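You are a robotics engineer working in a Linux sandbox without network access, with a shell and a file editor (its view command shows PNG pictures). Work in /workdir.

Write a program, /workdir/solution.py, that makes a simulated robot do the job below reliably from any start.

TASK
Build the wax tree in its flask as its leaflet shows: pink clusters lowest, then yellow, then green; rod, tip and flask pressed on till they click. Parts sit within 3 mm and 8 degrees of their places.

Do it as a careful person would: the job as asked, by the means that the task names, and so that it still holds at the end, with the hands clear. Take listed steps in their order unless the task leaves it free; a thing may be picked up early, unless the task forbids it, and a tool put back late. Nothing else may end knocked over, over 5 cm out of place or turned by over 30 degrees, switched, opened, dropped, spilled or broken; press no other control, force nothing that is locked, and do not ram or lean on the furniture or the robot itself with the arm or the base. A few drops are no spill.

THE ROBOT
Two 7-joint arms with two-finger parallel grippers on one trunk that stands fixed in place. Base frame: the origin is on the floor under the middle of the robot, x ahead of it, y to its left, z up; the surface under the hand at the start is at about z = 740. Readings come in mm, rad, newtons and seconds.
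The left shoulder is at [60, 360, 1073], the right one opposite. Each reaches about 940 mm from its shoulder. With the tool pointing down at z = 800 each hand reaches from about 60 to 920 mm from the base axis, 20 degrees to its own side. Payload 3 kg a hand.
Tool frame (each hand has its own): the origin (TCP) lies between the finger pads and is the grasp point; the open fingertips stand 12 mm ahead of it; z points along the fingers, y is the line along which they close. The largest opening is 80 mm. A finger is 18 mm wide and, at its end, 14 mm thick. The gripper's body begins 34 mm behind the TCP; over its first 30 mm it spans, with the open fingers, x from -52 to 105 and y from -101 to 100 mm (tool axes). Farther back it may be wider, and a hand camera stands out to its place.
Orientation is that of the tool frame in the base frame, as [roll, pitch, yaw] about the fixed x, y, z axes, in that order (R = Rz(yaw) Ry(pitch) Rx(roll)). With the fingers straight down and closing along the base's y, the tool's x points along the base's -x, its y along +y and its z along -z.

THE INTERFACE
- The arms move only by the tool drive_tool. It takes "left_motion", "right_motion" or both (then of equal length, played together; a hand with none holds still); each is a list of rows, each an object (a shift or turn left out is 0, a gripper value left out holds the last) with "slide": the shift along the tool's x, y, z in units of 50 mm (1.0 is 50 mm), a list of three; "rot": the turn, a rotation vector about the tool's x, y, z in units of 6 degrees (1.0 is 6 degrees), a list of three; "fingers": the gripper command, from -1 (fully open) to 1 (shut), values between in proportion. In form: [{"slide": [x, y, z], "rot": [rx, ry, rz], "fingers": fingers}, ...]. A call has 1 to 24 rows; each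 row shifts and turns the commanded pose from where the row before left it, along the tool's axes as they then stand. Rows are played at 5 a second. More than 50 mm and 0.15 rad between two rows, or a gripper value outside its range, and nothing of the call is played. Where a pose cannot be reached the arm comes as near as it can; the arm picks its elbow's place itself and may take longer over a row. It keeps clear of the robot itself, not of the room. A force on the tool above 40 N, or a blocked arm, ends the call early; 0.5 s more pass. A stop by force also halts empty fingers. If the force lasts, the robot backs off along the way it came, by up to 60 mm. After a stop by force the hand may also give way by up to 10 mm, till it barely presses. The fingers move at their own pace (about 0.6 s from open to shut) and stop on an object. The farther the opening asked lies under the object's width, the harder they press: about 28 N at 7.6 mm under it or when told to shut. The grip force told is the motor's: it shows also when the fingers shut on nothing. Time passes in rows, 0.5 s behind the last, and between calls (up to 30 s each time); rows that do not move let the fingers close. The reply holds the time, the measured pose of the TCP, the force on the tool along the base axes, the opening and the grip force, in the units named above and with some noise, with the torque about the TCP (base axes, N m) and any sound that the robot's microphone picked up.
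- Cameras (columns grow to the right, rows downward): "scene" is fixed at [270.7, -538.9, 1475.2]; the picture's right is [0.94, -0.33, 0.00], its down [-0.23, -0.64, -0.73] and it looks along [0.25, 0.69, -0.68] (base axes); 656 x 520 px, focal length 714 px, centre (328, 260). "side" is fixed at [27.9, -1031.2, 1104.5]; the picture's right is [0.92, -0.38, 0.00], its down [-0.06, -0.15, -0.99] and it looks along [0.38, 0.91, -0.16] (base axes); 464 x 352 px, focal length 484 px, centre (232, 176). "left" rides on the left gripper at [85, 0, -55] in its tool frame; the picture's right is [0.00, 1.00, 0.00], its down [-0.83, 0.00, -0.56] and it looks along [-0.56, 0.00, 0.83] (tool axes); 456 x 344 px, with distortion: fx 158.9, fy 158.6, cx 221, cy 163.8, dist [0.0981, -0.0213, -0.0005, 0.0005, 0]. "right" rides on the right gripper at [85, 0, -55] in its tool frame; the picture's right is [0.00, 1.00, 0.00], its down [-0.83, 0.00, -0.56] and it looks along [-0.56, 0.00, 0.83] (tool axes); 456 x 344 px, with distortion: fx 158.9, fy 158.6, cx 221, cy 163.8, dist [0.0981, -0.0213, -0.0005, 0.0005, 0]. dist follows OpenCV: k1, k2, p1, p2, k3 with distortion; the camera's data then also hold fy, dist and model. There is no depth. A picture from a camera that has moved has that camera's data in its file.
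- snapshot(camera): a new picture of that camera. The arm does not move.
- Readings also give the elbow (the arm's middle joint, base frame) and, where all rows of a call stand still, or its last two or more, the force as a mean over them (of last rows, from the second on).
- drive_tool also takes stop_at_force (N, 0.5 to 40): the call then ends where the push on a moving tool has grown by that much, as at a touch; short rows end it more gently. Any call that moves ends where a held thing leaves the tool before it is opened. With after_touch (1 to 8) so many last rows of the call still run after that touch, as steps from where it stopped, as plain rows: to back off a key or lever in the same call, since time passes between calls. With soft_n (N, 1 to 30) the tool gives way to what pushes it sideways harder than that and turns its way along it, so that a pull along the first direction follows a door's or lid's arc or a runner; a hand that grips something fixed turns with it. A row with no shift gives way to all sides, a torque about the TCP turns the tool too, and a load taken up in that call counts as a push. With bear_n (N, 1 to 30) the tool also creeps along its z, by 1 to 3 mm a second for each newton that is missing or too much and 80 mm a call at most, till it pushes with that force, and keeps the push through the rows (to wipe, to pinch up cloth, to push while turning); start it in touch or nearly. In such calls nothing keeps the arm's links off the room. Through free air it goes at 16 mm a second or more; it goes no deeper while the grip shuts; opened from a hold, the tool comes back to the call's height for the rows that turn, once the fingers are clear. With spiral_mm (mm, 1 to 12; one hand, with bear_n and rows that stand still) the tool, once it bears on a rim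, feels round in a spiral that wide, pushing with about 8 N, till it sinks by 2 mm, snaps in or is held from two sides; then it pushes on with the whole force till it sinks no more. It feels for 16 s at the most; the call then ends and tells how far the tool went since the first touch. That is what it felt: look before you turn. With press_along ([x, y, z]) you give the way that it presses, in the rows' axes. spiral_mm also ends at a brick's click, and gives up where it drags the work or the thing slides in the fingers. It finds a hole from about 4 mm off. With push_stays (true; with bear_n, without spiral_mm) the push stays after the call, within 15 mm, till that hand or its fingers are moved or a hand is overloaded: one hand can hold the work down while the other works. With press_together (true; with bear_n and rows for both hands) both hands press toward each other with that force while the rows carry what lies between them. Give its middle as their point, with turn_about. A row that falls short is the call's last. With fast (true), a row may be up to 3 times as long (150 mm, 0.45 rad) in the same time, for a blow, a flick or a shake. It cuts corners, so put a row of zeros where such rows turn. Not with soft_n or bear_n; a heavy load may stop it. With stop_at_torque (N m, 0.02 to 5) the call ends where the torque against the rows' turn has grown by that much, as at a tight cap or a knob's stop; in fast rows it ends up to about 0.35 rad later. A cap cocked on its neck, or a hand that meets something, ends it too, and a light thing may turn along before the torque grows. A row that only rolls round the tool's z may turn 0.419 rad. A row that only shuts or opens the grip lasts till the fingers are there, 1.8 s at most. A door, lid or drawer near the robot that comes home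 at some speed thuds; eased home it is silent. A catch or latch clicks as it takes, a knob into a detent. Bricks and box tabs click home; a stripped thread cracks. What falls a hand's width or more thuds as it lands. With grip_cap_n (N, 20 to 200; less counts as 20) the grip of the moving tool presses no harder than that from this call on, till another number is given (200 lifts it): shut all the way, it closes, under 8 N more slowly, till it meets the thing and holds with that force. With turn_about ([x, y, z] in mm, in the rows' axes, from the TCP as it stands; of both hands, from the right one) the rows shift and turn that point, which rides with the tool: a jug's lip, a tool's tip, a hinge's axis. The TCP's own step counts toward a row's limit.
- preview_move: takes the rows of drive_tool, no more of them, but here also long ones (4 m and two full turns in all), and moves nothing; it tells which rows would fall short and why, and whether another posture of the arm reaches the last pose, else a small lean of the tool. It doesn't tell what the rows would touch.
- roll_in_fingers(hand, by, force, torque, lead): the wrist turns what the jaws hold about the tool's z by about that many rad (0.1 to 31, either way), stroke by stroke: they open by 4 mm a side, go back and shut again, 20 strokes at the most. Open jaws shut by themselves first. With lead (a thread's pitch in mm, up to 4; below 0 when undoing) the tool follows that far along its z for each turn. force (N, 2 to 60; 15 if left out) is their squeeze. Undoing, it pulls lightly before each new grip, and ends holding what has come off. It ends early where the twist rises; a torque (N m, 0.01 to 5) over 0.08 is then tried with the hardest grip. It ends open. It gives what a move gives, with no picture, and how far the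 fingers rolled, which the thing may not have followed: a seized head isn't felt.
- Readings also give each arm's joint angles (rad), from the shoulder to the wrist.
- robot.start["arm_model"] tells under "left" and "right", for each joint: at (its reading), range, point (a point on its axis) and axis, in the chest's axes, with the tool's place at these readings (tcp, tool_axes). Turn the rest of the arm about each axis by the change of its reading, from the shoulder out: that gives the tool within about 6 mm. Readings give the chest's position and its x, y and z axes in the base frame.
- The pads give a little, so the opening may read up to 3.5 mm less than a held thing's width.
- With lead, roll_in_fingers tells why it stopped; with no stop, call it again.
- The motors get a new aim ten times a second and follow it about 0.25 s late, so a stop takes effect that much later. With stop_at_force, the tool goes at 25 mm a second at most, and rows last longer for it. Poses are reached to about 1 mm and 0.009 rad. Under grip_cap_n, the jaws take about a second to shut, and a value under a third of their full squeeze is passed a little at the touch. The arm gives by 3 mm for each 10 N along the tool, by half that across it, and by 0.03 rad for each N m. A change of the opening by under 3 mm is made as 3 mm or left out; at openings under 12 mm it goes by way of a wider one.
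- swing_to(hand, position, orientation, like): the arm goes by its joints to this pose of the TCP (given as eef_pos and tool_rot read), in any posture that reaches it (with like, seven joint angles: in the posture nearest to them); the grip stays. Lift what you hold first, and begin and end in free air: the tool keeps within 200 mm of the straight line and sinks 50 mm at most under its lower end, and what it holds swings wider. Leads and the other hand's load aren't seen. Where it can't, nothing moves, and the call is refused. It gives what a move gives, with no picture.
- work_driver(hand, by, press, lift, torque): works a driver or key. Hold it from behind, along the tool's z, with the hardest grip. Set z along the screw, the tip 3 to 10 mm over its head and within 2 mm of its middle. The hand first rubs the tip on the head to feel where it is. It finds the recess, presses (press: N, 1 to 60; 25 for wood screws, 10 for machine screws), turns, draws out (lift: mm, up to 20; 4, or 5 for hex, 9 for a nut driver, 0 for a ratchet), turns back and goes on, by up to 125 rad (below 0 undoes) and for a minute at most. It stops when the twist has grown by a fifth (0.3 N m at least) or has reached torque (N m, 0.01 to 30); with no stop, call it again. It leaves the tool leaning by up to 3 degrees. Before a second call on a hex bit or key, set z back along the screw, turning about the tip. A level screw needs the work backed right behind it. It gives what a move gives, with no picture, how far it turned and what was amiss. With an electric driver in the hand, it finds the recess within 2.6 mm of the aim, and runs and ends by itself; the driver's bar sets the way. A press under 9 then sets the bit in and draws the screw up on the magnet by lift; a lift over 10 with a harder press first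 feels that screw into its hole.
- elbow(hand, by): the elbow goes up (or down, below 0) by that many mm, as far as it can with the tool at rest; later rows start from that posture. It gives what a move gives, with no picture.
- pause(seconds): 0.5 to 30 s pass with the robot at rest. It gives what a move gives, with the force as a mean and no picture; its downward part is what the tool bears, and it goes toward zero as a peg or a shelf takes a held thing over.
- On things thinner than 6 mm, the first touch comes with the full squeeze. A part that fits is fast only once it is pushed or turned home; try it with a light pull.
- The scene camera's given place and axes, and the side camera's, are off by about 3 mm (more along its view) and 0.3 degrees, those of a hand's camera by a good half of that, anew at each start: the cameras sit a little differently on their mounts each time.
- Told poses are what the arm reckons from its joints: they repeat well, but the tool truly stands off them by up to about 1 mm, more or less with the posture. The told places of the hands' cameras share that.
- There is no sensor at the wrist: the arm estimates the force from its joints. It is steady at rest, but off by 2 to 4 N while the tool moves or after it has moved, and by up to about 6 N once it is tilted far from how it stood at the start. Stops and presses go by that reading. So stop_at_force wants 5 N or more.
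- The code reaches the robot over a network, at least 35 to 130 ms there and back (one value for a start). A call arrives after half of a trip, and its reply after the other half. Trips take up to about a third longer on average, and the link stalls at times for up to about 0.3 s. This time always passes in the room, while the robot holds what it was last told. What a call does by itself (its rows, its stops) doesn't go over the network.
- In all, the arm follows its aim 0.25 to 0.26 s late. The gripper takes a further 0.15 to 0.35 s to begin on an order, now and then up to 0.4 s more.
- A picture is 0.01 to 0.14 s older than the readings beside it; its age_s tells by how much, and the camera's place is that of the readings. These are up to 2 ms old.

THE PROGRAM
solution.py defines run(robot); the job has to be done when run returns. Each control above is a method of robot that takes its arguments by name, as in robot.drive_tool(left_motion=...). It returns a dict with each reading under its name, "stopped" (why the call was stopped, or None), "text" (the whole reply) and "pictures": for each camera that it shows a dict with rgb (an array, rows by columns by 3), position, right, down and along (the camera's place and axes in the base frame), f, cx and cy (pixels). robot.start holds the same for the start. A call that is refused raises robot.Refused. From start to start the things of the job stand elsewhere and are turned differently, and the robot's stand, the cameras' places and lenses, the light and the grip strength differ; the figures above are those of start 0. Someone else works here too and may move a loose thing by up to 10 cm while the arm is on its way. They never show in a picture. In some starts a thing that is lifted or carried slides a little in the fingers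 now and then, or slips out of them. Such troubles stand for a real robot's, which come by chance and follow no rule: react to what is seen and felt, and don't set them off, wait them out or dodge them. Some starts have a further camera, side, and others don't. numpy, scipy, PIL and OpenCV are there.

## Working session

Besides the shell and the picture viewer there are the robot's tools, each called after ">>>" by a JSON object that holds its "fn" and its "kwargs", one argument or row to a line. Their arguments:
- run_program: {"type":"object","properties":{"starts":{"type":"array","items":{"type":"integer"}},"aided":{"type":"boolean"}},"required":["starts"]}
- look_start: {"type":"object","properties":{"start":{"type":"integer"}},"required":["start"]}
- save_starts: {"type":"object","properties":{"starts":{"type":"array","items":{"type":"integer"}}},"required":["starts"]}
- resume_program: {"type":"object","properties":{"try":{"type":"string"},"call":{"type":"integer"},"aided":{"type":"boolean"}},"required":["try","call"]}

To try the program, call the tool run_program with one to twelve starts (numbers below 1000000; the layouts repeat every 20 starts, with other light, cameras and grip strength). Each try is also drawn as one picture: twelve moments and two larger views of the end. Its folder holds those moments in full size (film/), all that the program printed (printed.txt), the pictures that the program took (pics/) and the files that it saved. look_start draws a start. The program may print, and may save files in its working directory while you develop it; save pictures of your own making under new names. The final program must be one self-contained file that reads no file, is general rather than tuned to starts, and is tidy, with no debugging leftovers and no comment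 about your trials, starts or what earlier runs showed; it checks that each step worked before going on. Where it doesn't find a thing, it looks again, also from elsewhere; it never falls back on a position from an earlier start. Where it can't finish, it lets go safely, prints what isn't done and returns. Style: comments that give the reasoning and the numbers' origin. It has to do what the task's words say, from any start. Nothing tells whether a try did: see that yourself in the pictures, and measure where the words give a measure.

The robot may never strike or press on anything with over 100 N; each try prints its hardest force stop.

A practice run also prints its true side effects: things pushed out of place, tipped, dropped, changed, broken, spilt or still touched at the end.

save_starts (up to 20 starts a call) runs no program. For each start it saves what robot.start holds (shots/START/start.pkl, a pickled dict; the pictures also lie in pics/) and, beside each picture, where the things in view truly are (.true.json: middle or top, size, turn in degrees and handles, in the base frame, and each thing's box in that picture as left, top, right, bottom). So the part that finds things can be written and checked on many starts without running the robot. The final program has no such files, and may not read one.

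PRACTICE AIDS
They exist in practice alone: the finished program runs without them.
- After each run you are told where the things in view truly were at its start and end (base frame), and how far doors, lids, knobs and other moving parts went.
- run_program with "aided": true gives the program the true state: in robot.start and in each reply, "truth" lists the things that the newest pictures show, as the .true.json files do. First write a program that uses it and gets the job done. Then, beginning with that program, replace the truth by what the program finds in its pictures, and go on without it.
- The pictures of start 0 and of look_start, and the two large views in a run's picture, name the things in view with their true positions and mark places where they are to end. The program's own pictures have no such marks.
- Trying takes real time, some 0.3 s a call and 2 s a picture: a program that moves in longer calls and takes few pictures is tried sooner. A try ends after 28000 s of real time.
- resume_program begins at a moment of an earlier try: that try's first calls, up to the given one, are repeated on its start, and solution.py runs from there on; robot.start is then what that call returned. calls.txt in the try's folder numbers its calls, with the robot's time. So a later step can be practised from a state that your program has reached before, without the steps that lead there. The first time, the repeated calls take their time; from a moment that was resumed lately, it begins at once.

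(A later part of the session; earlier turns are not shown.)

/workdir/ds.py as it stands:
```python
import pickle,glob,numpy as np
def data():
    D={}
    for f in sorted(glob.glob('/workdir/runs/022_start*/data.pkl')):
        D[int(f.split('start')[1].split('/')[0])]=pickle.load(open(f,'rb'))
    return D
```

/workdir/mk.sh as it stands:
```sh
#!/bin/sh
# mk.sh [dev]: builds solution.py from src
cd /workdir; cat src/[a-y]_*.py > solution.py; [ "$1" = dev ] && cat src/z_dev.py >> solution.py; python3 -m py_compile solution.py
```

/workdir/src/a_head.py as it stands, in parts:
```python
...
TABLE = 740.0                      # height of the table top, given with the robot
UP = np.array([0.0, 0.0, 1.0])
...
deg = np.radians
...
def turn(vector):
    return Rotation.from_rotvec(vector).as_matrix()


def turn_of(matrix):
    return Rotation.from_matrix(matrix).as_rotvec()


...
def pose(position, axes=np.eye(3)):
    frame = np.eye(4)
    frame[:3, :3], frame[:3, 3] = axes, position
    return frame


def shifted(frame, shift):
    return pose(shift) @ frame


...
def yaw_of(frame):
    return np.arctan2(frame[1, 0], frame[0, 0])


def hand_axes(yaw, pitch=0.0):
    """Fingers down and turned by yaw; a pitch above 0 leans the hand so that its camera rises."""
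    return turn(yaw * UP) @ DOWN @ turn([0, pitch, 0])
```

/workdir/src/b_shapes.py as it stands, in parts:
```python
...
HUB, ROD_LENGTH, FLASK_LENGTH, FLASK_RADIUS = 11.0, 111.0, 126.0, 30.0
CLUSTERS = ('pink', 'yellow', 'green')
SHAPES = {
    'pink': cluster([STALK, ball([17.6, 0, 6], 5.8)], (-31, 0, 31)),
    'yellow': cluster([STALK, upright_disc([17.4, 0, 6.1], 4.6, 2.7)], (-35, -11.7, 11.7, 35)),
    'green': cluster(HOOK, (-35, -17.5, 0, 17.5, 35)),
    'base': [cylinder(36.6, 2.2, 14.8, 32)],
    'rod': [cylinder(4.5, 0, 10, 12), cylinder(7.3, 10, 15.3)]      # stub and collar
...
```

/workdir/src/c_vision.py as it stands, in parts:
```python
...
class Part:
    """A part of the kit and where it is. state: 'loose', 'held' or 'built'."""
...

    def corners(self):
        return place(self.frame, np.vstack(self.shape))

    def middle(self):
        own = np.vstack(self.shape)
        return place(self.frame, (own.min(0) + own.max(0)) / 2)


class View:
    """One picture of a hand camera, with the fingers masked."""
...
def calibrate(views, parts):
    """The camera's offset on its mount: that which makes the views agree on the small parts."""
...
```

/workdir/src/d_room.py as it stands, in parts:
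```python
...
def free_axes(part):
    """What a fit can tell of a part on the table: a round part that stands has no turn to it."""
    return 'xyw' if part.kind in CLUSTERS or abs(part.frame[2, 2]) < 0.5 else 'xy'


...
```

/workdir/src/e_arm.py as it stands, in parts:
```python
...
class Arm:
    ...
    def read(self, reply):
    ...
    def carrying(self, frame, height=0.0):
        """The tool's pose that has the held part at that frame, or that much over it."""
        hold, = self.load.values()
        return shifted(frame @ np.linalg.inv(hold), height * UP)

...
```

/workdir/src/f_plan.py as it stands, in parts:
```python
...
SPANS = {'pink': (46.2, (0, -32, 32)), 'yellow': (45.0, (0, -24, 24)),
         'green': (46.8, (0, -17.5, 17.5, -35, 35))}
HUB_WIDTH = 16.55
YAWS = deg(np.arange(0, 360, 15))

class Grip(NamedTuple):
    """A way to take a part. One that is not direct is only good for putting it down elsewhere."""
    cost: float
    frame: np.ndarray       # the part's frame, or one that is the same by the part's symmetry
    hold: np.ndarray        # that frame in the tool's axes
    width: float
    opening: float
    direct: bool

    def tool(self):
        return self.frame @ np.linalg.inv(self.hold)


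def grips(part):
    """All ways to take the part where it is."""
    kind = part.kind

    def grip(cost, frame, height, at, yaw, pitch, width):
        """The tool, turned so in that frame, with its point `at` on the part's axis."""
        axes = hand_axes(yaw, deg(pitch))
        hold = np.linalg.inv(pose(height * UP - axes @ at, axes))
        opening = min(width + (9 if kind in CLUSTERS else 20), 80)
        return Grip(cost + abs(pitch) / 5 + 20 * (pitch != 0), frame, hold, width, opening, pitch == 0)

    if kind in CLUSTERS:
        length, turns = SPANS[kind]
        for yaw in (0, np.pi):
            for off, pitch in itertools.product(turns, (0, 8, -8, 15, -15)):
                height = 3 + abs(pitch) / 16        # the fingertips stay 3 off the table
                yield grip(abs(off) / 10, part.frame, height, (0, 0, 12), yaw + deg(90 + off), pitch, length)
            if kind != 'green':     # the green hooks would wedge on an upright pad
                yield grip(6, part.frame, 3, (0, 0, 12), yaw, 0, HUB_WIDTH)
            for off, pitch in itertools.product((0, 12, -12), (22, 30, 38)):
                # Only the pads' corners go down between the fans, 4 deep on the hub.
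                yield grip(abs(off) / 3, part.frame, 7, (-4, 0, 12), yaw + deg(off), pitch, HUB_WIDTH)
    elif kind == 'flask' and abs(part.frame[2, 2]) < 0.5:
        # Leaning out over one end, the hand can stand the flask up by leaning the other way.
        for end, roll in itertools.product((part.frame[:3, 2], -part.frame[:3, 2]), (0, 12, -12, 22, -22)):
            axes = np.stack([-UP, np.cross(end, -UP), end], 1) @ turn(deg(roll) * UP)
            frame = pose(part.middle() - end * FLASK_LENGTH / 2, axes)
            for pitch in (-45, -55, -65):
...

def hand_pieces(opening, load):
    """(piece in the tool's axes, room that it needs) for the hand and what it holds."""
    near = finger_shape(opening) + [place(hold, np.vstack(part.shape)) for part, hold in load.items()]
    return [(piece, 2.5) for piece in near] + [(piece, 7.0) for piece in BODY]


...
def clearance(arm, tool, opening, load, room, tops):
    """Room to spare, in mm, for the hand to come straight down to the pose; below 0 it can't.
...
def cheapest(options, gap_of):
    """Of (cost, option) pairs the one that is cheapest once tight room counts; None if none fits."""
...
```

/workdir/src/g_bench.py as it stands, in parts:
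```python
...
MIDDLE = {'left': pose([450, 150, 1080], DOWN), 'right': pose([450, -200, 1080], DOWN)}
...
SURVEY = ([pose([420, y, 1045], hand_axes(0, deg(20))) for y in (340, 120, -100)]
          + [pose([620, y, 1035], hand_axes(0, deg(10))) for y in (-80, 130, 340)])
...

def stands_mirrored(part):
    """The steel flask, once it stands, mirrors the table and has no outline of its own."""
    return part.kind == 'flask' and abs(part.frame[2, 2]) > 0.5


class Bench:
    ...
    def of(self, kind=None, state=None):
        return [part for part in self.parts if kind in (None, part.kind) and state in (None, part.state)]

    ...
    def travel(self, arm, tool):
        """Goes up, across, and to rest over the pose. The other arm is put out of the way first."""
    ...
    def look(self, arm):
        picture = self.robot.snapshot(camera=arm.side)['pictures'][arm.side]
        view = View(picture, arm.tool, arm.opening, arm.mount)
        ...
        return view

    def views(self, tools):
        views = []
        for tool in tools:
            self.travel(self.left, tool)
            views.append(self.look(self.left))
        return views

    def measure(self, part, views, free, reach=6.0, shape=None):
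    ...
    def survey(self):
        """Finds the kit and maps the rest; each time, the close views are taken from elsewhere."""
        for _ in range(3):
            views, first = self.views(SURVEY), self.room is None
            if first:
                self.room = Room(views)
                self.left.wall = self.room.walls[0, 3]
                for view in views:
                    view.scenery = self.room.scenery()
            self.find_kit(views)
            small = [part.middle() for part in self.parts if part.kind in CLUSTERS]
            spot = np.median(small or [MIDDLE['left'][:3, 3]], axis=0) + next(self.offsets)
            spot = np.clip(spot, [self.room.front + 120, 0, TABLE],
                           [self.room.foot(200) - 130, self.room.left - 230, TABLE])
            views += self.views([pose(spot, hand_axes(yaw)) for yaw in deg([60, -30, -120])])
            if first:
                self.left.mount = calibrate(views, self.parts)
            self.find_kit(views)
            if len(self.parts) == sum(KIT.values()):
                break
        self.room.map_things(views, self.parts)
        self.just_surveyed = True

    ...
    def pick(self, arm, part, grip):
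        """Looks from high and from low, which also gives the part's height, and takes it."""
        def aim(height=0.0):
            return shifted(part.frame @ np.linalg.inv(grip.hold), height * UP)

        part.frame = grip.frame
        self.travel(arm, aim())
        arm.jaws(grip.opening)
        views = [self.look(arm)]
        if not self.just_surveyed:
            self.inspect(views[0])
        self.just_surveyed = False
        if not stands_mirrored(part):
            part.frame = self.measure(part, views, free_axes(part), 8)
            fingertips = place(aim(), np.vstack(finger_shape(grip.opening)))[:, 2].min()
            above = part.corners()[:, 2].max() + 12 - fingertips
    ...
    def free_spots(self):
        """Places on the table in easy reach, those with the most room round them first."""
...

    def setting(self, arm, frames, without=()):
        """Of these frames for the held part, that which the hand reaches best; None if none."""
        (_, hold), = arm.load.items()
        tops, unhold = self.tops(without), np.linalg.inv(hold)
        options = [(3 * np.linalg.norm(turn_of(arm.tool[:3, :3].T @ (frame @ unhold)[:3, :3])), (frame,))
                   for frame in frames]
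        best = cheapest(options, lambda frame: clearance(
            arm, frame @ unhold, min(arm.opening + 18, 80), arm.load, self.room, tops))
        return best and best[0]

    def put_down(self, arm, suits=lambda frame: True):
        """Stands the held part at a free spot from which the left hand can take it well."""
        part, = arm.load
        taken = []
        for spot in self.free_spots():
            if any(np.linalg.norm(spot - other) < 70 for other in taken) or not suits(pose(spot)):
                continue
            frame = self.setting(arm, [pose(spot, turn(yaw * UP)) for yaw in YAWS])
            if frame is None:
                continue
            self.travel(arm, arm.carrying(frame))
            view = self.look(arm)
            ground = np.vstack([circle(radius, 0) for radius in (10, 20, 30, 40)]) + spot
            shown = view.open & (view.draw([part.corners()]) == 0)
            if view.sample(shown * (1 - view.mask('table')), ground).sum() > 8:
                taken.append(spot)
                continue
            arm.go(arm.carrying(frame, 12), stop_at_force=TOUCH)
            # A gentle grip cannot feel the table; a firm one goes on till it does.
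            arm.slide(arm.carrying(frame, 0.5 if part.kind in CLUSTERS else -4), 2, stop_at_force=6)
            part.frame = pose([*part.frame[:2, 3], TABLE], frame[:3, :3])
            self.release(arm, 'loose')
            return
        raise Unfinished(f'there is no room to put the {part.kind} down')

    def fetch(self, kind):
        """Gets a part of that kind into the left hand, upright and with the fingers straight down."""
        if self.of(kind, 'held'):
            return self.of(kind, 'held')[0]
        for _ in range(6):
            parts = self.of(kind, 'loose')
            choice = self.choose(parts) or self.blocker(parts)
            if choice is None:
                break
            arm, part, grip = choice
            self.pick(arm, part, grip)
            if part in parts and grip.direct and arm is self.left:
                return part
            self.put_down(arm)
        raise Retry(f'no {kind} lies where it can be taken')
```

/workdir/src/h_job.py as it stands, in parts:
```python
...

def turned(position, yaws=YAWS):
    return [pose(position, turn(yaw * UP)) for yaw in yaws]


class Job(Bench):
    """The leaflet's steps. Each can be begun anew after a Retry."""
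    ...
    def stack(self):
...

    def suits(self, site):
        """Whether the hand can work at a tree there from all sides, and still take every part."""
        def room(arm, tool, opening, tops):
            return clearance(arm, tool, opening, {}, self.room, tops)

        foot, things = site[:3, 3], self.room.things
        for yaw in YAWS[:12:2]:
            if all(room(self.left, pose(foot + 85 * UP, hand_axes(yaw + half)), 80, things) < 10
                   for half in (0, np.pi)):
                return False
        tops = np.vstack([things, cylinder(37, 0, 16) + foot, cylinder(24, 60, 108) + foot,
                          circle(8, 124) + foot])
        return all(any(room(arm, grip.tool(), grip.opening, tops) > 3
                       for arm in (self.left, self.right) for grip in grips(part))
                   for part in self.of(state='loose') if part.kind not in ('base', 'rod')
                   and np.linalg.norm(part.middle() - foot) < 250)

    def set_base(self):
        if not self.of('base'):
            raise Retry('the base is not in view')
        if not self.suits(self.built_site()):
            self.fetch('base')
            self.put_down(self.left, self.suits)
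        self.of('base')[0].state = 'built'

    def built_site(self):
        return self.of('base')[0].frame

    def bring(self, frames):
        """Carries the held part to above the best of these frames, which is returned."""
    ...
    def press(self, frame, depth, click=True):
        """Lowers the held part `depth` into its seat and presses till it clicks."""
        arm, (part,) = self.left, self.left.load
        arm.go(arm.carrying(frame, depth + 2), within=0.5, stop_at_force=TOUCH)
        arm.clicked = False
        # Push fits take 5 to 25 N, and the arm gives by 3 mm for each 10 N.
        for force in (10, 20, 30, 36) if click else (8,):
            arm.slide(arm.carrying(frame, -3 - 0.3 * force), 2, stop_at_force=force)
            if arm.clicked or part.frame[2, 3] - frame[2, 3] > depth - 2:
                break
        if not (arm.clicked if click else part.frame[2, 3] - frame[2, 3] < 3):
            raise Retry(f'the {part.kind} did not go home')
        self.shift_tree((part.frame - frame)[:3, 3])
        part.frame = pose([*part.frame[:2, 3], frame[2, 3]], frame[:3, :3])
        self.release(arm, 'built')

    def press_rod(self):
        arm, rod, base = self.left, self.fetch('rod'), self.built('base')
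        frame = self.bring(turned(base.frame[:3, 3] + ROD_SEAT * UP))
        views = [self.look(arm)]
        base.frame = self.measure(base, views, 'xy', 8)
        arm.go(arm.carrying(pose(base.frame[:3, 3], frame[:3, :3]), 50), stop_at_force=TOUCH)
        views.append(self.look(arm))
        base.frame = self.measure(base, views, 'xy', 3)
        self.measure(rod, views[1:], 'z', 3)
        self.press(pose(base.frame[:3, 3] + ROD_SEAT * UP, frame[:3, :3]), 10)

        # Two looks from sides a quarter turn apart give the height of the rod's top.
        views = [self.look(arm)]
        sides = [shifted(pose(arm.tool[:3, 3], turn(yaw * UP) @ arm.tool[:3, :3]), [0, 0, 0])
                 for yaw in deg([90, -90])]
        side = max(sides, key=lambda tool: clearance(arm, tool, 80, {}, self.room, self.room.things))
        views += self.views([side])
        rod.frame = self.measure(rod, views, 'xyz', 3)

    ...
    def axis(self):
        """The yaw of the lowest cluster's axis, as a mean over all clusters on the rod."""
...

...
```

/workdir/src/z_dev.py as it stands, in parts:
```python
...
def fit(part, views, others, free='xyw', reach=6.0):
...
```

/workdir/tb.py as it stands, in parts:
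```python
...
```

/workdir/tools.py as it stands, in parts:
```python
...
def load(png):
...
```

```bash
cd /workdir && python3 - <<'EOF'
s=open('src/f_plan.py').read()
a=s.index('class Grip'); b=s.index('def hand_pieces')
s=s[:a]+'''class Grip(NamedTuple):
    """A way to take a part. One that is not good only serves to put the part down elsewhere."""
    cost: float
    frame: np.ndarray       # the part's frame, or one that is the same by the part's symmetry
    hold: np.ndarray        # that frame in the tool's axes
    width: float
    opening: float
    good: bool

    def tool(self):
        return self.frame @ np.linalg.inv(self.hold)


def grips(part):
    """All ways to take the part where it is."""
    kind = part.kind

    def grip(cost, frame, height, at, yaw, pitch, width, good=False):
        """The tool, turned so in that frame, with its point `at` on the part's axis."""
        axes, good = hand_axes(yaw, deg(pitch)), good or pitch == 0
        hold = np.linalg.inv(pose(height * UP - axes @ at, axes))
        opening = min(width + (9 if kind in CLUSTERS else 20), 80)
        return Grip(cost + abs(pitch) / 5 + 20 * (not good), frame, hold, width, opening, good)

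    if kind in CLUSTERS:
        length, turns = SPANS[kind]
        for yaw in (0, np.pi):
            for off, pitch in itertools.product(turns, (0, 8, -8, 15, -15)):
                height = 3 + abs(pitch) / 16        # the fingertips stay 3 off the table
                yield grip(abs(off) / 10, part.frame, height, (0, 0, 12), yaw + deg(90 + off), pitch, length)
            if kind != 'green':     # the green hooks would wedge on an upright pad
                yield grip(6, part.frame, 3, (0, 0, 12), yaw, 0, HUB_WIDTH)
            for off, pitch in itertools.product((0, 12, -12), (22, 30, 38)):
                # Only the pads' corners go down between the fans, 4 deep on the hub.
                yield grip(abs(off) / 3, part.frame, 7, (-4, 0, 12), yaw + deg(off), pitch, HUB_WIDTH)
    elif kind == 'flask' and part.lies():
        for end, roll in itertools.product((part.frame[:3, 2], -part.frame[:3, 2]), (0, 12, -12, 22, -22)):
            axes = np.stack([-UP, np.cross(end, -UP), end], 1) @ turn(deg(roll) * UP)
            frame = pose(part.middle() - end * FLASK_LENGTH / 2, axes)
            # Leaning out over one end, the hand can stand the flask up by leaning the other way.
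            for pitch in (-45, -55, -65):
                yield grip(abs(roll) / 3, frame, FLASK_LENGTH - 13, (0, 0, 2), 0, pitch, 60, True)
            for pitch, height in itertools.product((-76, -90), (63, 83, 43)):
                yield grip(abs(roll) / 3 + abs(height - 63) / 4, frame, height, (0, 0, 6), 0, pitch, 60)
    elif kind == 'flask':
        # Closing across the last grip, whose jaws have centred the flask the other way.
        for yaw in YAWS:
            yield grip(8 * abs(np.cos(yaw)), part.frame, 118, (0, 0, 0), yaw, 0, 60)
    else:
        # The rod is taken by its top and the soft sleeve by its wall.
        height, at, width, pitches = {
            'rod': (93, (0, 0, 0), 10, (0,)), 'tip': (5, (0, 0, 12), 16.6, (0, 15, 30, -15)),
            'base': (5, (0, 0, 12), 73, (0, 15)), 'sleeve': (34, (0, 30.5, 0), 5, (0, 15, -15))}[kind]
        for yaw, pitch in itertools.product(YAWS, pitches):
            yield grip(0, part.frame, height, at, yaw, pitch, width)


'''+s[b:]
open('src/f_plan.py','w').write(s)

s=open('src/c_vision.py').read()
s=s.replace('''    def corners(self):''','''    def lies(self):
        return abs(self.frame[2, 2]) < 0.5

    def corners(self):''')
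open('src/c_vision.py','w').write(s)
s=open('src/d_room.py').read()
s=s.replace("part.kind in CLUSTERS or abs(part.frame[2, 2]) < 0.5","part.kind in CLUSTERS or part.lies()")
open('src/d_room.py','w').write(s)

s=open('src/g_bench.py').read()
s=s.replace("part.kind == 'flask' and abs(part.frame[2, 2]) > 0.5","part.kind == 'flask' and not part.lies()")
s=s.replace('''    def views(self, tools):
        views = []
        for tool in tools:
            self.travel(self.left, tool)
            views.append(self.look(self.left))
        return views
''','''    def views(self, arm, tools):
        views = []
        for tool in tools:
            self.travel(arm, tool)
            views.append(self.look(arm))
        return views

    def close_views(self, arm, offset):
        """Three views round a point near the middle of the small parts."""
        small = [part.middle() for part in self.parts if part.kind in CLUSTERS]
        spot = np.median(small or [MIDDLE['left'][:3, 3]], axis=0) + offset
        most_left = self.room.left - 230 if arm is self.left else 100
        spot = np.clip(spot, [440, 0, TABLE], [max(self.room.foot(200) - 130, 440), most_left, TABLE])
        return self.views(arm, [pose(spot, hand_axes(yaw)) for yaw in deg([60, -30, -120])])
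''')
s=s.replace("self.views(SURVEY)","self.views(self.left, SURVEY)")
a=s.index("            small = [part.middle() for part in self.parts if part.kind in CLUSTERS]\n            spot = np.median"); b=s.index("            if first:\n                self.left.mount")
s=s[:a]+"            views += self.close_views(self.left, next(self.offsets))\n"+s[b:]
s=s.replace('''        part.frame = grip.frame
        self.travel(arm, aim())
''','''        if not arm.mount.any():
            arm.mount = calibrate(self.close_views(arm, 0), self.parts)
        part.frame = grip.frame
        self.travel(arm, aim())
''')
a=s.index("    def setting"); b=s.index("            if frame is None:\n                continue")
s=s[:a]+'''    def setting(self, arm, frames, without=(), allowed=lambda frame: True):
        """Of these frames for the held part, that which the hand reaches best; None if none."""
        tops = self.tops(without)

        def gap(frame):
            room = clearance(arm, arm.carrying(frame), min(arm.opening + 18, 80), arm.load, self.room, tops)
            return room if room < 0 or allowed(frame) else -1

        options = [(3 * np.linalg.norm(turn_of(arm.tool[:3, :3].T @ arm.carrying(frame)[:3, :3])), (frame,))
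                   for frame in frames]
        best = cheapest(options, gap)
        return best and best[0]

    def put_down(self, arm, suits=lambda spot: True):
        """Puts the held part at a free spot from which the left hand can take it well."""
        (part, hold), = arm.load.items()
        rest = LYING if abs(hold[2, 2]) < 0.3 else np.eye(4)
        tops, taken = self.tops(), []

        def handy(frame):
            return any(clearance(self.left, grip.tool(), grip.opening, {}, self.room, tops) > 6
                       for grip in grips(Part(part.kind, frame)) if grip.good and grip.cost < 12)

        for spot in self.free_spots():
            if any(np.linalg.norm(spot - other) < 70 for other in taken) or not suits(spot):
                continue
            frame = self.setting(arm, [frame @ rest for frame in turned(spot)], allowed=handy)
'''+s[b:]
s=s.replace("part.frame = pose([*part.frame[:2, 3], TABLE], frame[:3, :3])","part.frame = pose([*part.frame[:2, 3], frame[2, 3]], frame[:3, :3])")
s=s.replace("if part in parts and grip.direct and arm is self.left:","if part in parts and arm is self.left and grip.hold[2, 2] < -0.999:")
s=s.replace('''

def stands_mirrored''','''LYING = pose([-FLASK_LENGTH / 2, 0, FLASK_RADIUS], turn([0, np.pi / 2, 0]))    # a flask, about a spot


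def turned(position, yaws=YAWS):
    return [pose(position, turn(yaw * UP)) for yaw in yaws]


def stands_mirrored''')
open('src/g_bench.py','w').write(s)

s=open('src/h_job.py').read()
s=s.replace('''def turned(position, yaws=YAWS):
    return [pose(position, turn(yaw * UP)) for yaw in yaws]


''','')
s=s.replace("def suits(self, site):","def suits(self, foot):").replace("foot, things = site[:3, 3], self.room.things","things = self.room.things")
s=s.replace("if not self.suits(self.built_site()):","if not self.suits(self.of('base')[0].frame[:3, 3]):").replace('''    def built_site(self):
        return self.of('base')[0].frame

''','')
s=s.replace("views += self.views([side])","views += self.views(arm, [side])")
s=s.replace("""sides = [shifted(pose(arm.tool[:3, 3], turn(yaw * UP) @ arm.tool[:3, :3]), [0, 0, 0])
                 for yaw in deg([90, -90])]""","sides = [pose(arm.tool[:3, 3], turn(yaw * UP) @ arm.tool[:3, :3]) for yaw in deg([90, -90])]")
open('src/h_job.py','w').write(s)
EOF
./mk.sh dev
```

```text
(no output)
```

>>> {"fn": "run_program", "kwargs": {
  "starts": [3],
  "aided": true
}}

```text
start 3: the program ran to its end; ended at 733 s after 501 calls; force stops 0; side effects: none; picture: runs/032_start3/film.png
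truly, at the start (base frame, mm): sprue base middle [386.0, 56.0, 748.0], turned 145.0 degrees; bead cluster middle [423.0, 467.0, 746.0], turned -52.0 degrees; bead cluster middle [369.0, 273.0, 746.0], turned 162.0 degrees; disc cluster middle [445.0, 153.0, 746.0], turned 41.0 degrees; disc cluster middle [605.0, 54.0, 746.0], turned -107.0 degrees; earring cluster middle [593.0, 365.0, 746.0], turned 178.0 degrees; earring cluster middle [539.0, 210.0, 746.0], turned 20.0 degrees; earring cluster middle [601.0, 442.0, 746.0], turned -137.0 degrees; earring cluster middle [660.0, 300.0, 746.0], turned 134.0 degrees; flask sleeve middle [497.0, 23.0, 757.0], turned -8.0 degrees; sprue rod middle [605.0, 120.0, 805.0], turned -90.0 degrees; wax tip middle [546.0, 136.0, 747.0], turned -83.0 degrees; casting flask middle [659.0, -57.0, 770.0], turned 26.0 degrees; hatch panel middle [590.0, -163.0, 786.0], turned 180.0 degrees; barrel panel middle [590.0, -205.0, 786.0], turned 0.0 degrees; barrel panel middle [590.0, -243.0, 786.0], turned 0.0 degrees
truly, at the end (base frame, mm): sprue base middle [386.0, 57.0, 748.0], turned 145.0 degrees; bead cluster middle [385.0, 76.0, 757.0], turned 0.0 degrees; bead cluster middle [402.0, 72.0, 766.0], turned 129.0 degrees; disc cluster middle [445.0, 153.0, 746.0], turned 41.0 degrees; disc cluster middle [605.0, 54.0, 746.0], turned -107.0 degrees; earring cluster middle [593.0, 365.0, 746.0], turned 178.0 degrees; earring cluster middle [539.0, 210.0, 746.0], turned 20.0 degrees; earring cluster middle [601.0, 442.0, 746.0], turned -137.0 degrees; earring cluster middle [660.0, 300.0, 746.0], turned 134.0 degrees; flask sleeve middle [497.0, 23.0, 757.0], turned -8.0 degrees; sprue rod middle [386.0, 57.0, 802.0], turned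 -90.0 degrees; wax tip middle [546.0, 136.0, 747.0], turned -83.0 degrees; casting flask middle [659.0, -57.0, 770.0], turned 26.0 degrees; wax tree leaflet middle [831.0, 273.0, 873.0], turned -95.0 degrees; hatch panel middle [590.0, -163.0, 786.0], turned 180.0 degrees; barrel panel middle [590.0, -205.0, 786.0], turned 0.0 degrees
cluster 1 (pink): the pink is not where it should be
cluster 1 (pink): the pink is not where it should be
cluster 1 (pink): the pink is not where it should be
cluster 1 (pink): no pink lies where it can be taken
cluster 1 (pink): no pink lies where it can be taken
cluster 1 (pink): no pink lies where it can be taken
Not done: cluster 1 (pink), cluster 2 (pink), cluster 3 (yellow), cluster 4 (yellow), cluster 5 (green), cluster 6 (green), cluste
[501 733s] cpu 77
```

```bash
cd /workdir && grep -v SURVEY runs/032_start3/log.txt | sed -n 12,42p | cut -c1-170
```

```text
[56 85s]   meas rod built xyz ov 0.85 d [-1.1  0.5 -0.7] rot [0. 0. 0.] err -0.4 -0.2 -0.7 yaw 0.0 tilt 0
[56 85s] PICK left pink [423.4 466.9 745.7] cost 0 w 46.2 z [0.0, 0.0, -1.0]
[60 91s]   meas pink loose xyw ov 0.90 d [-0.1  0.3  0. ] rot [ 0.   0.  -0.6] err 0.3 0.2 0.0 yaw -0.4 tilt 0
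[62 98s]   meas pink loose xywz ov 0.93 d [-0.6 -0.2  0.3] rot [0.  0.  0.3] err -0.3 -0.0 0.3 yaw -0.0 tilt 0
[68 107s]   holds 45.3 3.0
[71 111s]   meas pink held xyw ov 0.91 d [-1.2 -1.5  0. ] rot [ 0.   0.  -0.1] err -1.5 -1.8 0.1 yaw -0.3 tilt 0
[71 111s]   meas rod built xy ov 0.80 d [2.9 2.4 0. ] rot [0. 0. 0.] err 2.5 2.2 -0.7 yaw 0.0 tilt 0
[74 118s] RELEASE pink built tcp [389.4  61.1 828.9] grip 45.3 3.2
[78 122s]   meas rod built xy ov 0.91 d [-2.6 -2.7  0. ] rot [0. 0. 0.] err -0.1 -0.5 -0.7 yaw 0.0 tilt 0
[78 122s]   meas pink built zw ov 0.07 d [  0.    0.  -18.7] rot [0.  0.  3.4] err -28.1 -64.5 0.6 yaw -26.6 tilt 0
cluster 1 (pink): the pink is not where it should be
[105 159s] PICK left pink [414.2 120.9 745.7] cost 0 w 46.2 z [0.0, 0.0, -1.0]
[109 166s]   meas pink loose xyw ov 0.91 d [-0.2 -0.3  0. ] rot [ 0.  0. -0.] err -0.1 -0.4 0.0 yaw 0.7 tilt 0
[111 172s]   meas pink loose xywz ov 0.94 d [ 0.  -0.3 -0.1] rot [ 0.   0.  -0.2] err -0.0 -0.7 -0.1 yaw 0.5 tilt 0
[117 181s]   holds 45.8 1.1
[120 183s]   meas pink held xyw ov 0.89 d [-0.2 -0.9  0. ] rot [-0. -0. -1.] err -0.2 -1.4 -0.4 yaw -0.8 tilt 0
[120 183s]   meas rod built xy ov 0.85 d [0.8 4.2 0. ] rot [0. 0. 0.] err 0.7 3.7 -0.7 yaw 0.0 tilt 0
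[125 192s] RELEASE pink built tcp [387.7  60.8 828.3] grip 45.3 0.0
[129 196s]   meas rod built xy ov 0.92 d [-1.  -3.5  0. ] rot [0. 0. 0.] err -0.3 0.2 -0.7 yaw 0.0 tilt 0
[129 196s]   meas pink built zw ov 0.69 d [  0.    0.  -41.6] rot [ 0.   0.  -1.2] err -0.3 -18.8 -25.3 yaw -15.2 tilt 145
cluster 1 (pink): the pink is not where it should be
[210 309s] PICK left pink [369.7 273.6 745.7] cost 23 w 46.2 z [-0.08, -0.25, -0.97]
[215 316s]   meas pink loose xyw ov 0.92 d [ 0.  -0.1  0. ] rot [0.  0.  0.1] err 0.7 0.5 0.0 yaw 0.7 tilt 0
[217 323s]   meas pink loose xywz ov 0.93 d [-0.2 -0.7  0.1] rot [ 0.   0.  -0.3] err 0.5 -0.2 0.1 yaw 0.4 tilt 0
[223 332s]   holds 45.8 1.9
[228 345s] RELEASE pink loose tcp [430.5 433.1 756.4] grip 45.8 1.3
[231 349s] PICK left pink [429.8 430.2 745.7] cost 0 w 46.2 z [0.0, 0.0, -1.0]
[235 352s]   meas pink loose xyw ov 0.90 d [ 1.4 -0.1  0. ] rot [0. 0. 0.] err 0.2 0.0 0.0 yaw 0.0 tilt 0
[237 359s]   meas pink loose xywz ov 0.93 d [-0.2 -0.6 -0.1] rot [ 0.   0.  -0.1] err 0.0 -0.6 -0.1 yaw -0.1 tilt 0
[246 371s]   holds 46.0 0.7
[249 375s]   meas pink held xyw ov 0.88 d [ 0.3 -0.8  0. ] rot [-0.  -0.  -1.4] err -0.1 -1.6 -0.3 yaw -1.5 tilt 0
```

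```bash
cd /workdir && python3 lk.py 032 71,78,120,249 4 2.4 80
```

```text
(no output)
```

View /workdir/v/a.png

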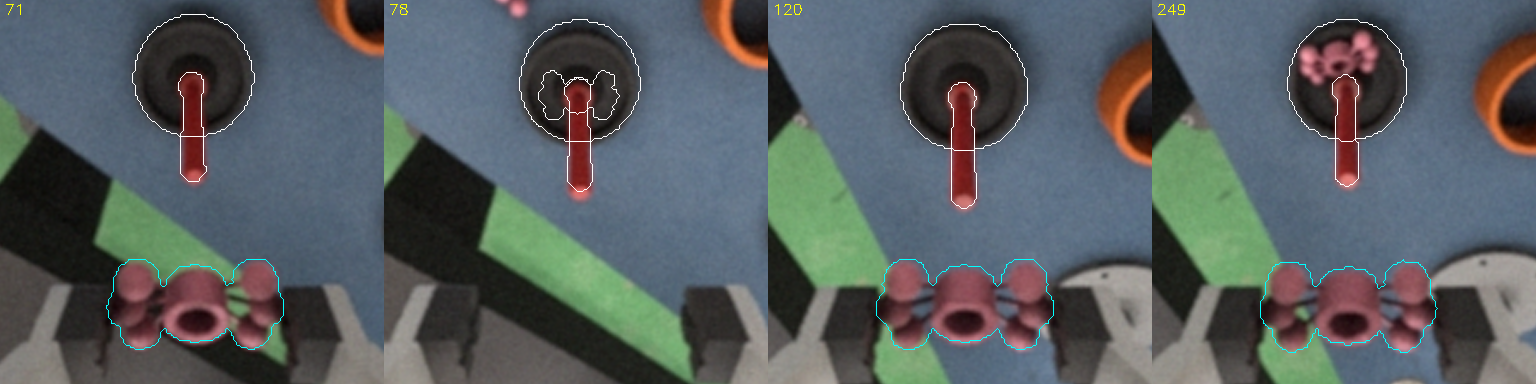

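```bash
cd /workdir && cat > t11.py <<'EOF'
exec(open('tb.py').read())
import sys
def top_fit(f,views,free,cut):
    seg=SHAPES['rod'][2:]
    p=Part('rod',f,seg[cut-1:]); low=Part('rod',f,SHAPES['rod'][:2+cut])
    o=fit(p,views,[low],free,3); return o,p.frame[:3,3]
for run in ('031_start3','032_start3'):
  log,room=pickle.load(open(f'runs/{run}/data.pkl','rb')); V=[]
  for e in log:
    r=[f for k,f,s in e[6] if k=='rod' and s=='built']
    if not r or np.linalg.norm((e[3]-r[0])[:2,3])>10: continue
    t=[t for t in e[7] if t['name']=='sprue rod'][0]; v=View(e[2],e[3],e[4],e[5]); f=pose([*t['centre'][:2],746]); V.append(v)
    out=[]
    for cut in (4,6,7):
        o,p=top_fit(f,[v],'xy',cut); out.append((o and round(o,2),(e[3][:3,:3].T@(p-f[:3,3]))[:2]))
    print(e[0],'yaw',np.degrees(yaw_of(e[3])).round(),'z',e[3][2,3],t['centre'],*out)
    if len(V)==2: print('  pair',[top_fit(f,V,'xyz',c) for c in (4,6,7)])
EOF
python3 t11.py | sed 's/array//g'
```

```text
56 yaw 180.0 z 925.3 [385.0, 57.0, 802.0] (0.94, ([-1.68, -0.23])) (0.96, ([-1.74, -0.23])) (0.94, ([-1.73, -0.23]))
59 yaw 90.0 z 925.1 [385.0, 57.0, 802.0] (0.93, ([1.17, 0.48])) (0.92, ([1.2 , 0.44])) (0.87, ([1.23, 0.42]))
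  pair [(0.9261422463345981, ([385.61,  56.89, 746.13])), (0.9163040623578634, ([385.69,  56.95, 746.12])), (0.8695562618684273, ([385.81,  57.03, 746.11]))]
53 yaw -180.0 z 924.9 [386.0, 57.0, 802.0] (0.93, ([-1.26, -0.48])) (0.93, ([-1.33, -0.46])) (0.91, ([-1.34, -0.49]))
56 yaw 91.0 z 924.9 [386.0, 57.0, 802.0] (0.93, ([ 1.18, -0.34])) (0.93, ([ 1.27, -0.3 ])) (0.9, ([ 1.33, -0.27]))
  pair [(0.9171698582808973, ([385.83,  56.67, 746.23])), (0.9020422387323348, ([386.  ,  56.79, 746.12])), (0.8537438752887628, ([386.25,  56.88, 746.04]))]
71 yaw 45.0 z 928.3 [386.0, 57.0, 802.0] (0.94, ([-0.28,  0.33])) (0.95, ([-0.29,  0.32])) (0.94, ([-0.26,  0.27]))
78 yaw 45.0 z 925.5 [386.0, 57.0, 802.0] (0.94, ([-0.07,  0.3 ])) (0.93, ([-0.02,  0.28])) (0.92, ([0.08, 0.25]))
120 yaw 75.0 z 911.6 [386.0, 57.0, 802.0] (0.94, ([ 0.88, -0.1 ])) (0.93, ([ 1.05, -0.08])) (0.9, ([ 1.09, -0.03]))
129 yaw 76.0 z 908.7 [386.0, 57.0, 802.0] (0.95, ([ 0.45, -0.31])) (0.94, ([ 0.5, -0.3])) (0.91, ([ 0.56, -0.27]))
249 yaw 75.0 z 927.7 [386.0, 57.0, 802.0] (0.93, ([ 0.99, -0.01])) (0.91, ([ 1.04, -0.05])) (None, ([0., 0.]))
258 yaw 76.0 z 924.9 [386.0, 57.0, 802.0] (0.93, ([ 1.16, -0.24])) (0.93, ([ 1.27, -0.28])) (0.89, ([ 1.41, -0.35]))
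```

```bash
cd /workdir && wc -l src/*.py && cat src/a_head.py src/b_shapes.py
```

```text
   65 src/a_head.py
   76 src/b_shapes.py
  228 src/c_vision.py
  117 src/d_room.py
  166 src/e_arm.py
  117 src/f_plan.py
  298 src/g_bench.py
  190 src/h_job.py
   81 src/z_dev.py
 1338 total
"""Builds the wax tree in its flask, in the order of the leaflet.

    1 base   2 rod, pressed in   3 two pink   4 two yellow   5 four green clusters,
    each a quarter turn from the one below   6 tip, pressed on   7 flask, pressed on   8 sleeve

Parts are found by fitting their outlines to the hand camera's pictures. Every grip is chosen from
many by its clearance from the other things, and every step is looked at before the next begins.
Lengths are in mm and angles in rad, in the base frame unless a comment says otherwise.
"""
import itertools
from typing import NamedTuple

import cv2
import numpy as np
from scipy import ndimage, optimize, stats
from scipy.spatial import ConvexHull, cKDTree
from scipy.spatial.transform import Rotation

TABLE = 740.0                      # height of the table top, given with the robot
UP = np.array([0.0, 0.0, 1.0])
DOWN = np.diag([-1.0, 1.0, -1.0])  # tool axes with the fingers down, closing along the base's y
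deg = np.radians


class Unfinished(Exception):
    """The job cannot go on."""


def turn(vector):
    return Rotation.from_rotvec(vector).as_matrix()


def turn_of(matrix):
    return Rotation.from_matrix(matrix).as_rotvec()


def wrap(angle, period=2 * np.pi):
    return (angle + period / 2) % period - period / 2


def pose(position, axes=np.eye(3)):
    frame = np.eye(4)
    frame[:3, :3], frame[:3, 3] = axes, position
    return frame


def shifted(frame, shift):
    return pose(shift) @ frame


def place(frame, points):
    return points @ frame[:3, :3].T + frame[:3, 3]


def distance(frame, other):
    return np.linalg.norm((frame - other)[:3, 3])


def yaw_of(frame):
    return np.arctan2(frame[1, 0], frame[0, 0])


def hand_axes(yaw, pitch=0.0):
    """Fingers down and turned by yaw; a pitch above 0 leans the hand so that its camera rises."""
    return turn(yaw * UP) @ DOWN @ turn([0, pitch, 0])


# ---------------------------------------------------------------------------------------- shapes
# A shape is a list of convex pieces, each given by its corners. The sizes are measured on the
# parts' coloured outlines. A part's origin is the middle of its foot; a cluster's long axis is its x.

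def circle(radius, z, count=20):
    angles = np.arange(count) * 2 * np.pi / count
    return np.stack([radius * np.cos(angles), radius * np.sin(angles), np.full(count, z)], 1)


def cylinder(radius, foot, top, count=20):
    return np.vstack([circle(radius, foot, count), circle(radius, top, count)])


def lathed(profile, count):
    """A round body from (radius, height) pairs, in short pieces that bend with the lens."""
    return [np.vstack([circle(*low, count), circle(*high, count)])
            for low, high in zip(profile, profile[1:])]


def tube(outer, inner, height, count):
    rings = np.stack([circle(r, z, count) for r in (outer, inner) for z in (0, height)], 1)
    return [np.vstack([rings[i - 1], rings[i]]) for i in range(count)]


def box(xs, ys, zs):
    return np.array(list(itertools.product(xs, ys, zs)), float)


def upright_disc(middle, radius, thickness):
    return cylinder(radius, -thickness / 2, thickness / 2, 12)[:, [0, 2, 1]] + middle


def ball(middle, radius):
    return np.vstack([circle(radius * np.cos(a), radius * np.sin(a), 10)
                      for a in deg([-70, -35, 0, 35, 70])]) + middle


def cluster(pattern, angles):
    """A hub with a fan of like patterns on either side."""
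    return tube(8.5, 5.75, 11, 12) + [piece @ turn(deg(side + angle) * UP).T
                                      for side in (0, 180) for angle in angles for piece in pattern]


STALK = box((8, 14), (-0.8, 0.8), (4.7, 6.3))
HOOK = [box((9, 14.2), (-1.2, 1.2), (0.6, 10.7)), box((13, 17.6), (-1.1, 1.1), (1, 4.5)),
        box((17, 23), (-0.2, 0.2), (3.4, 4))]
HUB, ROD_LENGTH, FLASK_LENGTH, FLASK_RADIUS = 11.0, 111.0, 126.0, 30.0
CLUSTERS = ('pink', 'yellow', 'green')
SHAPES = {
    'pink': cluster([STALK, ball([17.6, 0, 6], 5.8)], (-31, 0, 31)),
    'yellow': cluster([STALK, upright_disc([17.4, 0, 6.1], 4.6, 2.7)], (-35, -11.7, 11.7, 35)),
    'green': cluster(HOOK, (-35, -17.5, 0, 17.5, 35)),
    'base': [cylinder(36.6, 2.2, 14.8, 32)],
    'rod': [cylinder(4.5, 0, 10, 12), cylinder(7.3, 10, 15.3)]      # stub and collar
    + lathed([(4.85, z) for z in [*np.arange(14, 103, HUB), 107.5]] + [(3.5, ROD_LENGTH)], 12),
    'tip': [cylinder(8.2, 0, 12.3)],
    'flask': lathed([(FLASK_RADIUS, z) for z in np.linspace(0, FLASK_LENGTH, 10)], 28),
    'sleeve': tube(32.3, 28.8, 34, 24),
}


def finger_shape(opening):
    """The two fingers in the tool's axes: a pad, and an arm that slopes out to the body."""
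    finger = [box((-9, 9), (0, 14), (-6, 12)),
              np.vstack([box((-9, 9), (1, 15), (-4,)), box((-11, 11), (8, 27), (-34,))])]
    return [(piece + [0, opening / 2, 0]) * [1, side, 1] for piece in finger for side in (1, -1)]


BODY = [np.vstack([box((-18, 18), (-102, 102), (-34,)), box((-31, 31), (-102, 102), (-80, -100))]),
        box((-52, -28), (-15, 15), (-82, -45)),                                  # plug
        box((74, 110), (-18, 18), (-82, -46)),                                   # camera
        np.vstack([box((25,), (-9, 9), (-99, -91)), box((80,), (-9, 9), (-74, -66))]),  # its stalk
        box((-30, 30), (0, 90), (-150, -110)),                                   # wrist socket
        cylinder(48, -265, -100, 8)]                                             # wrist
```

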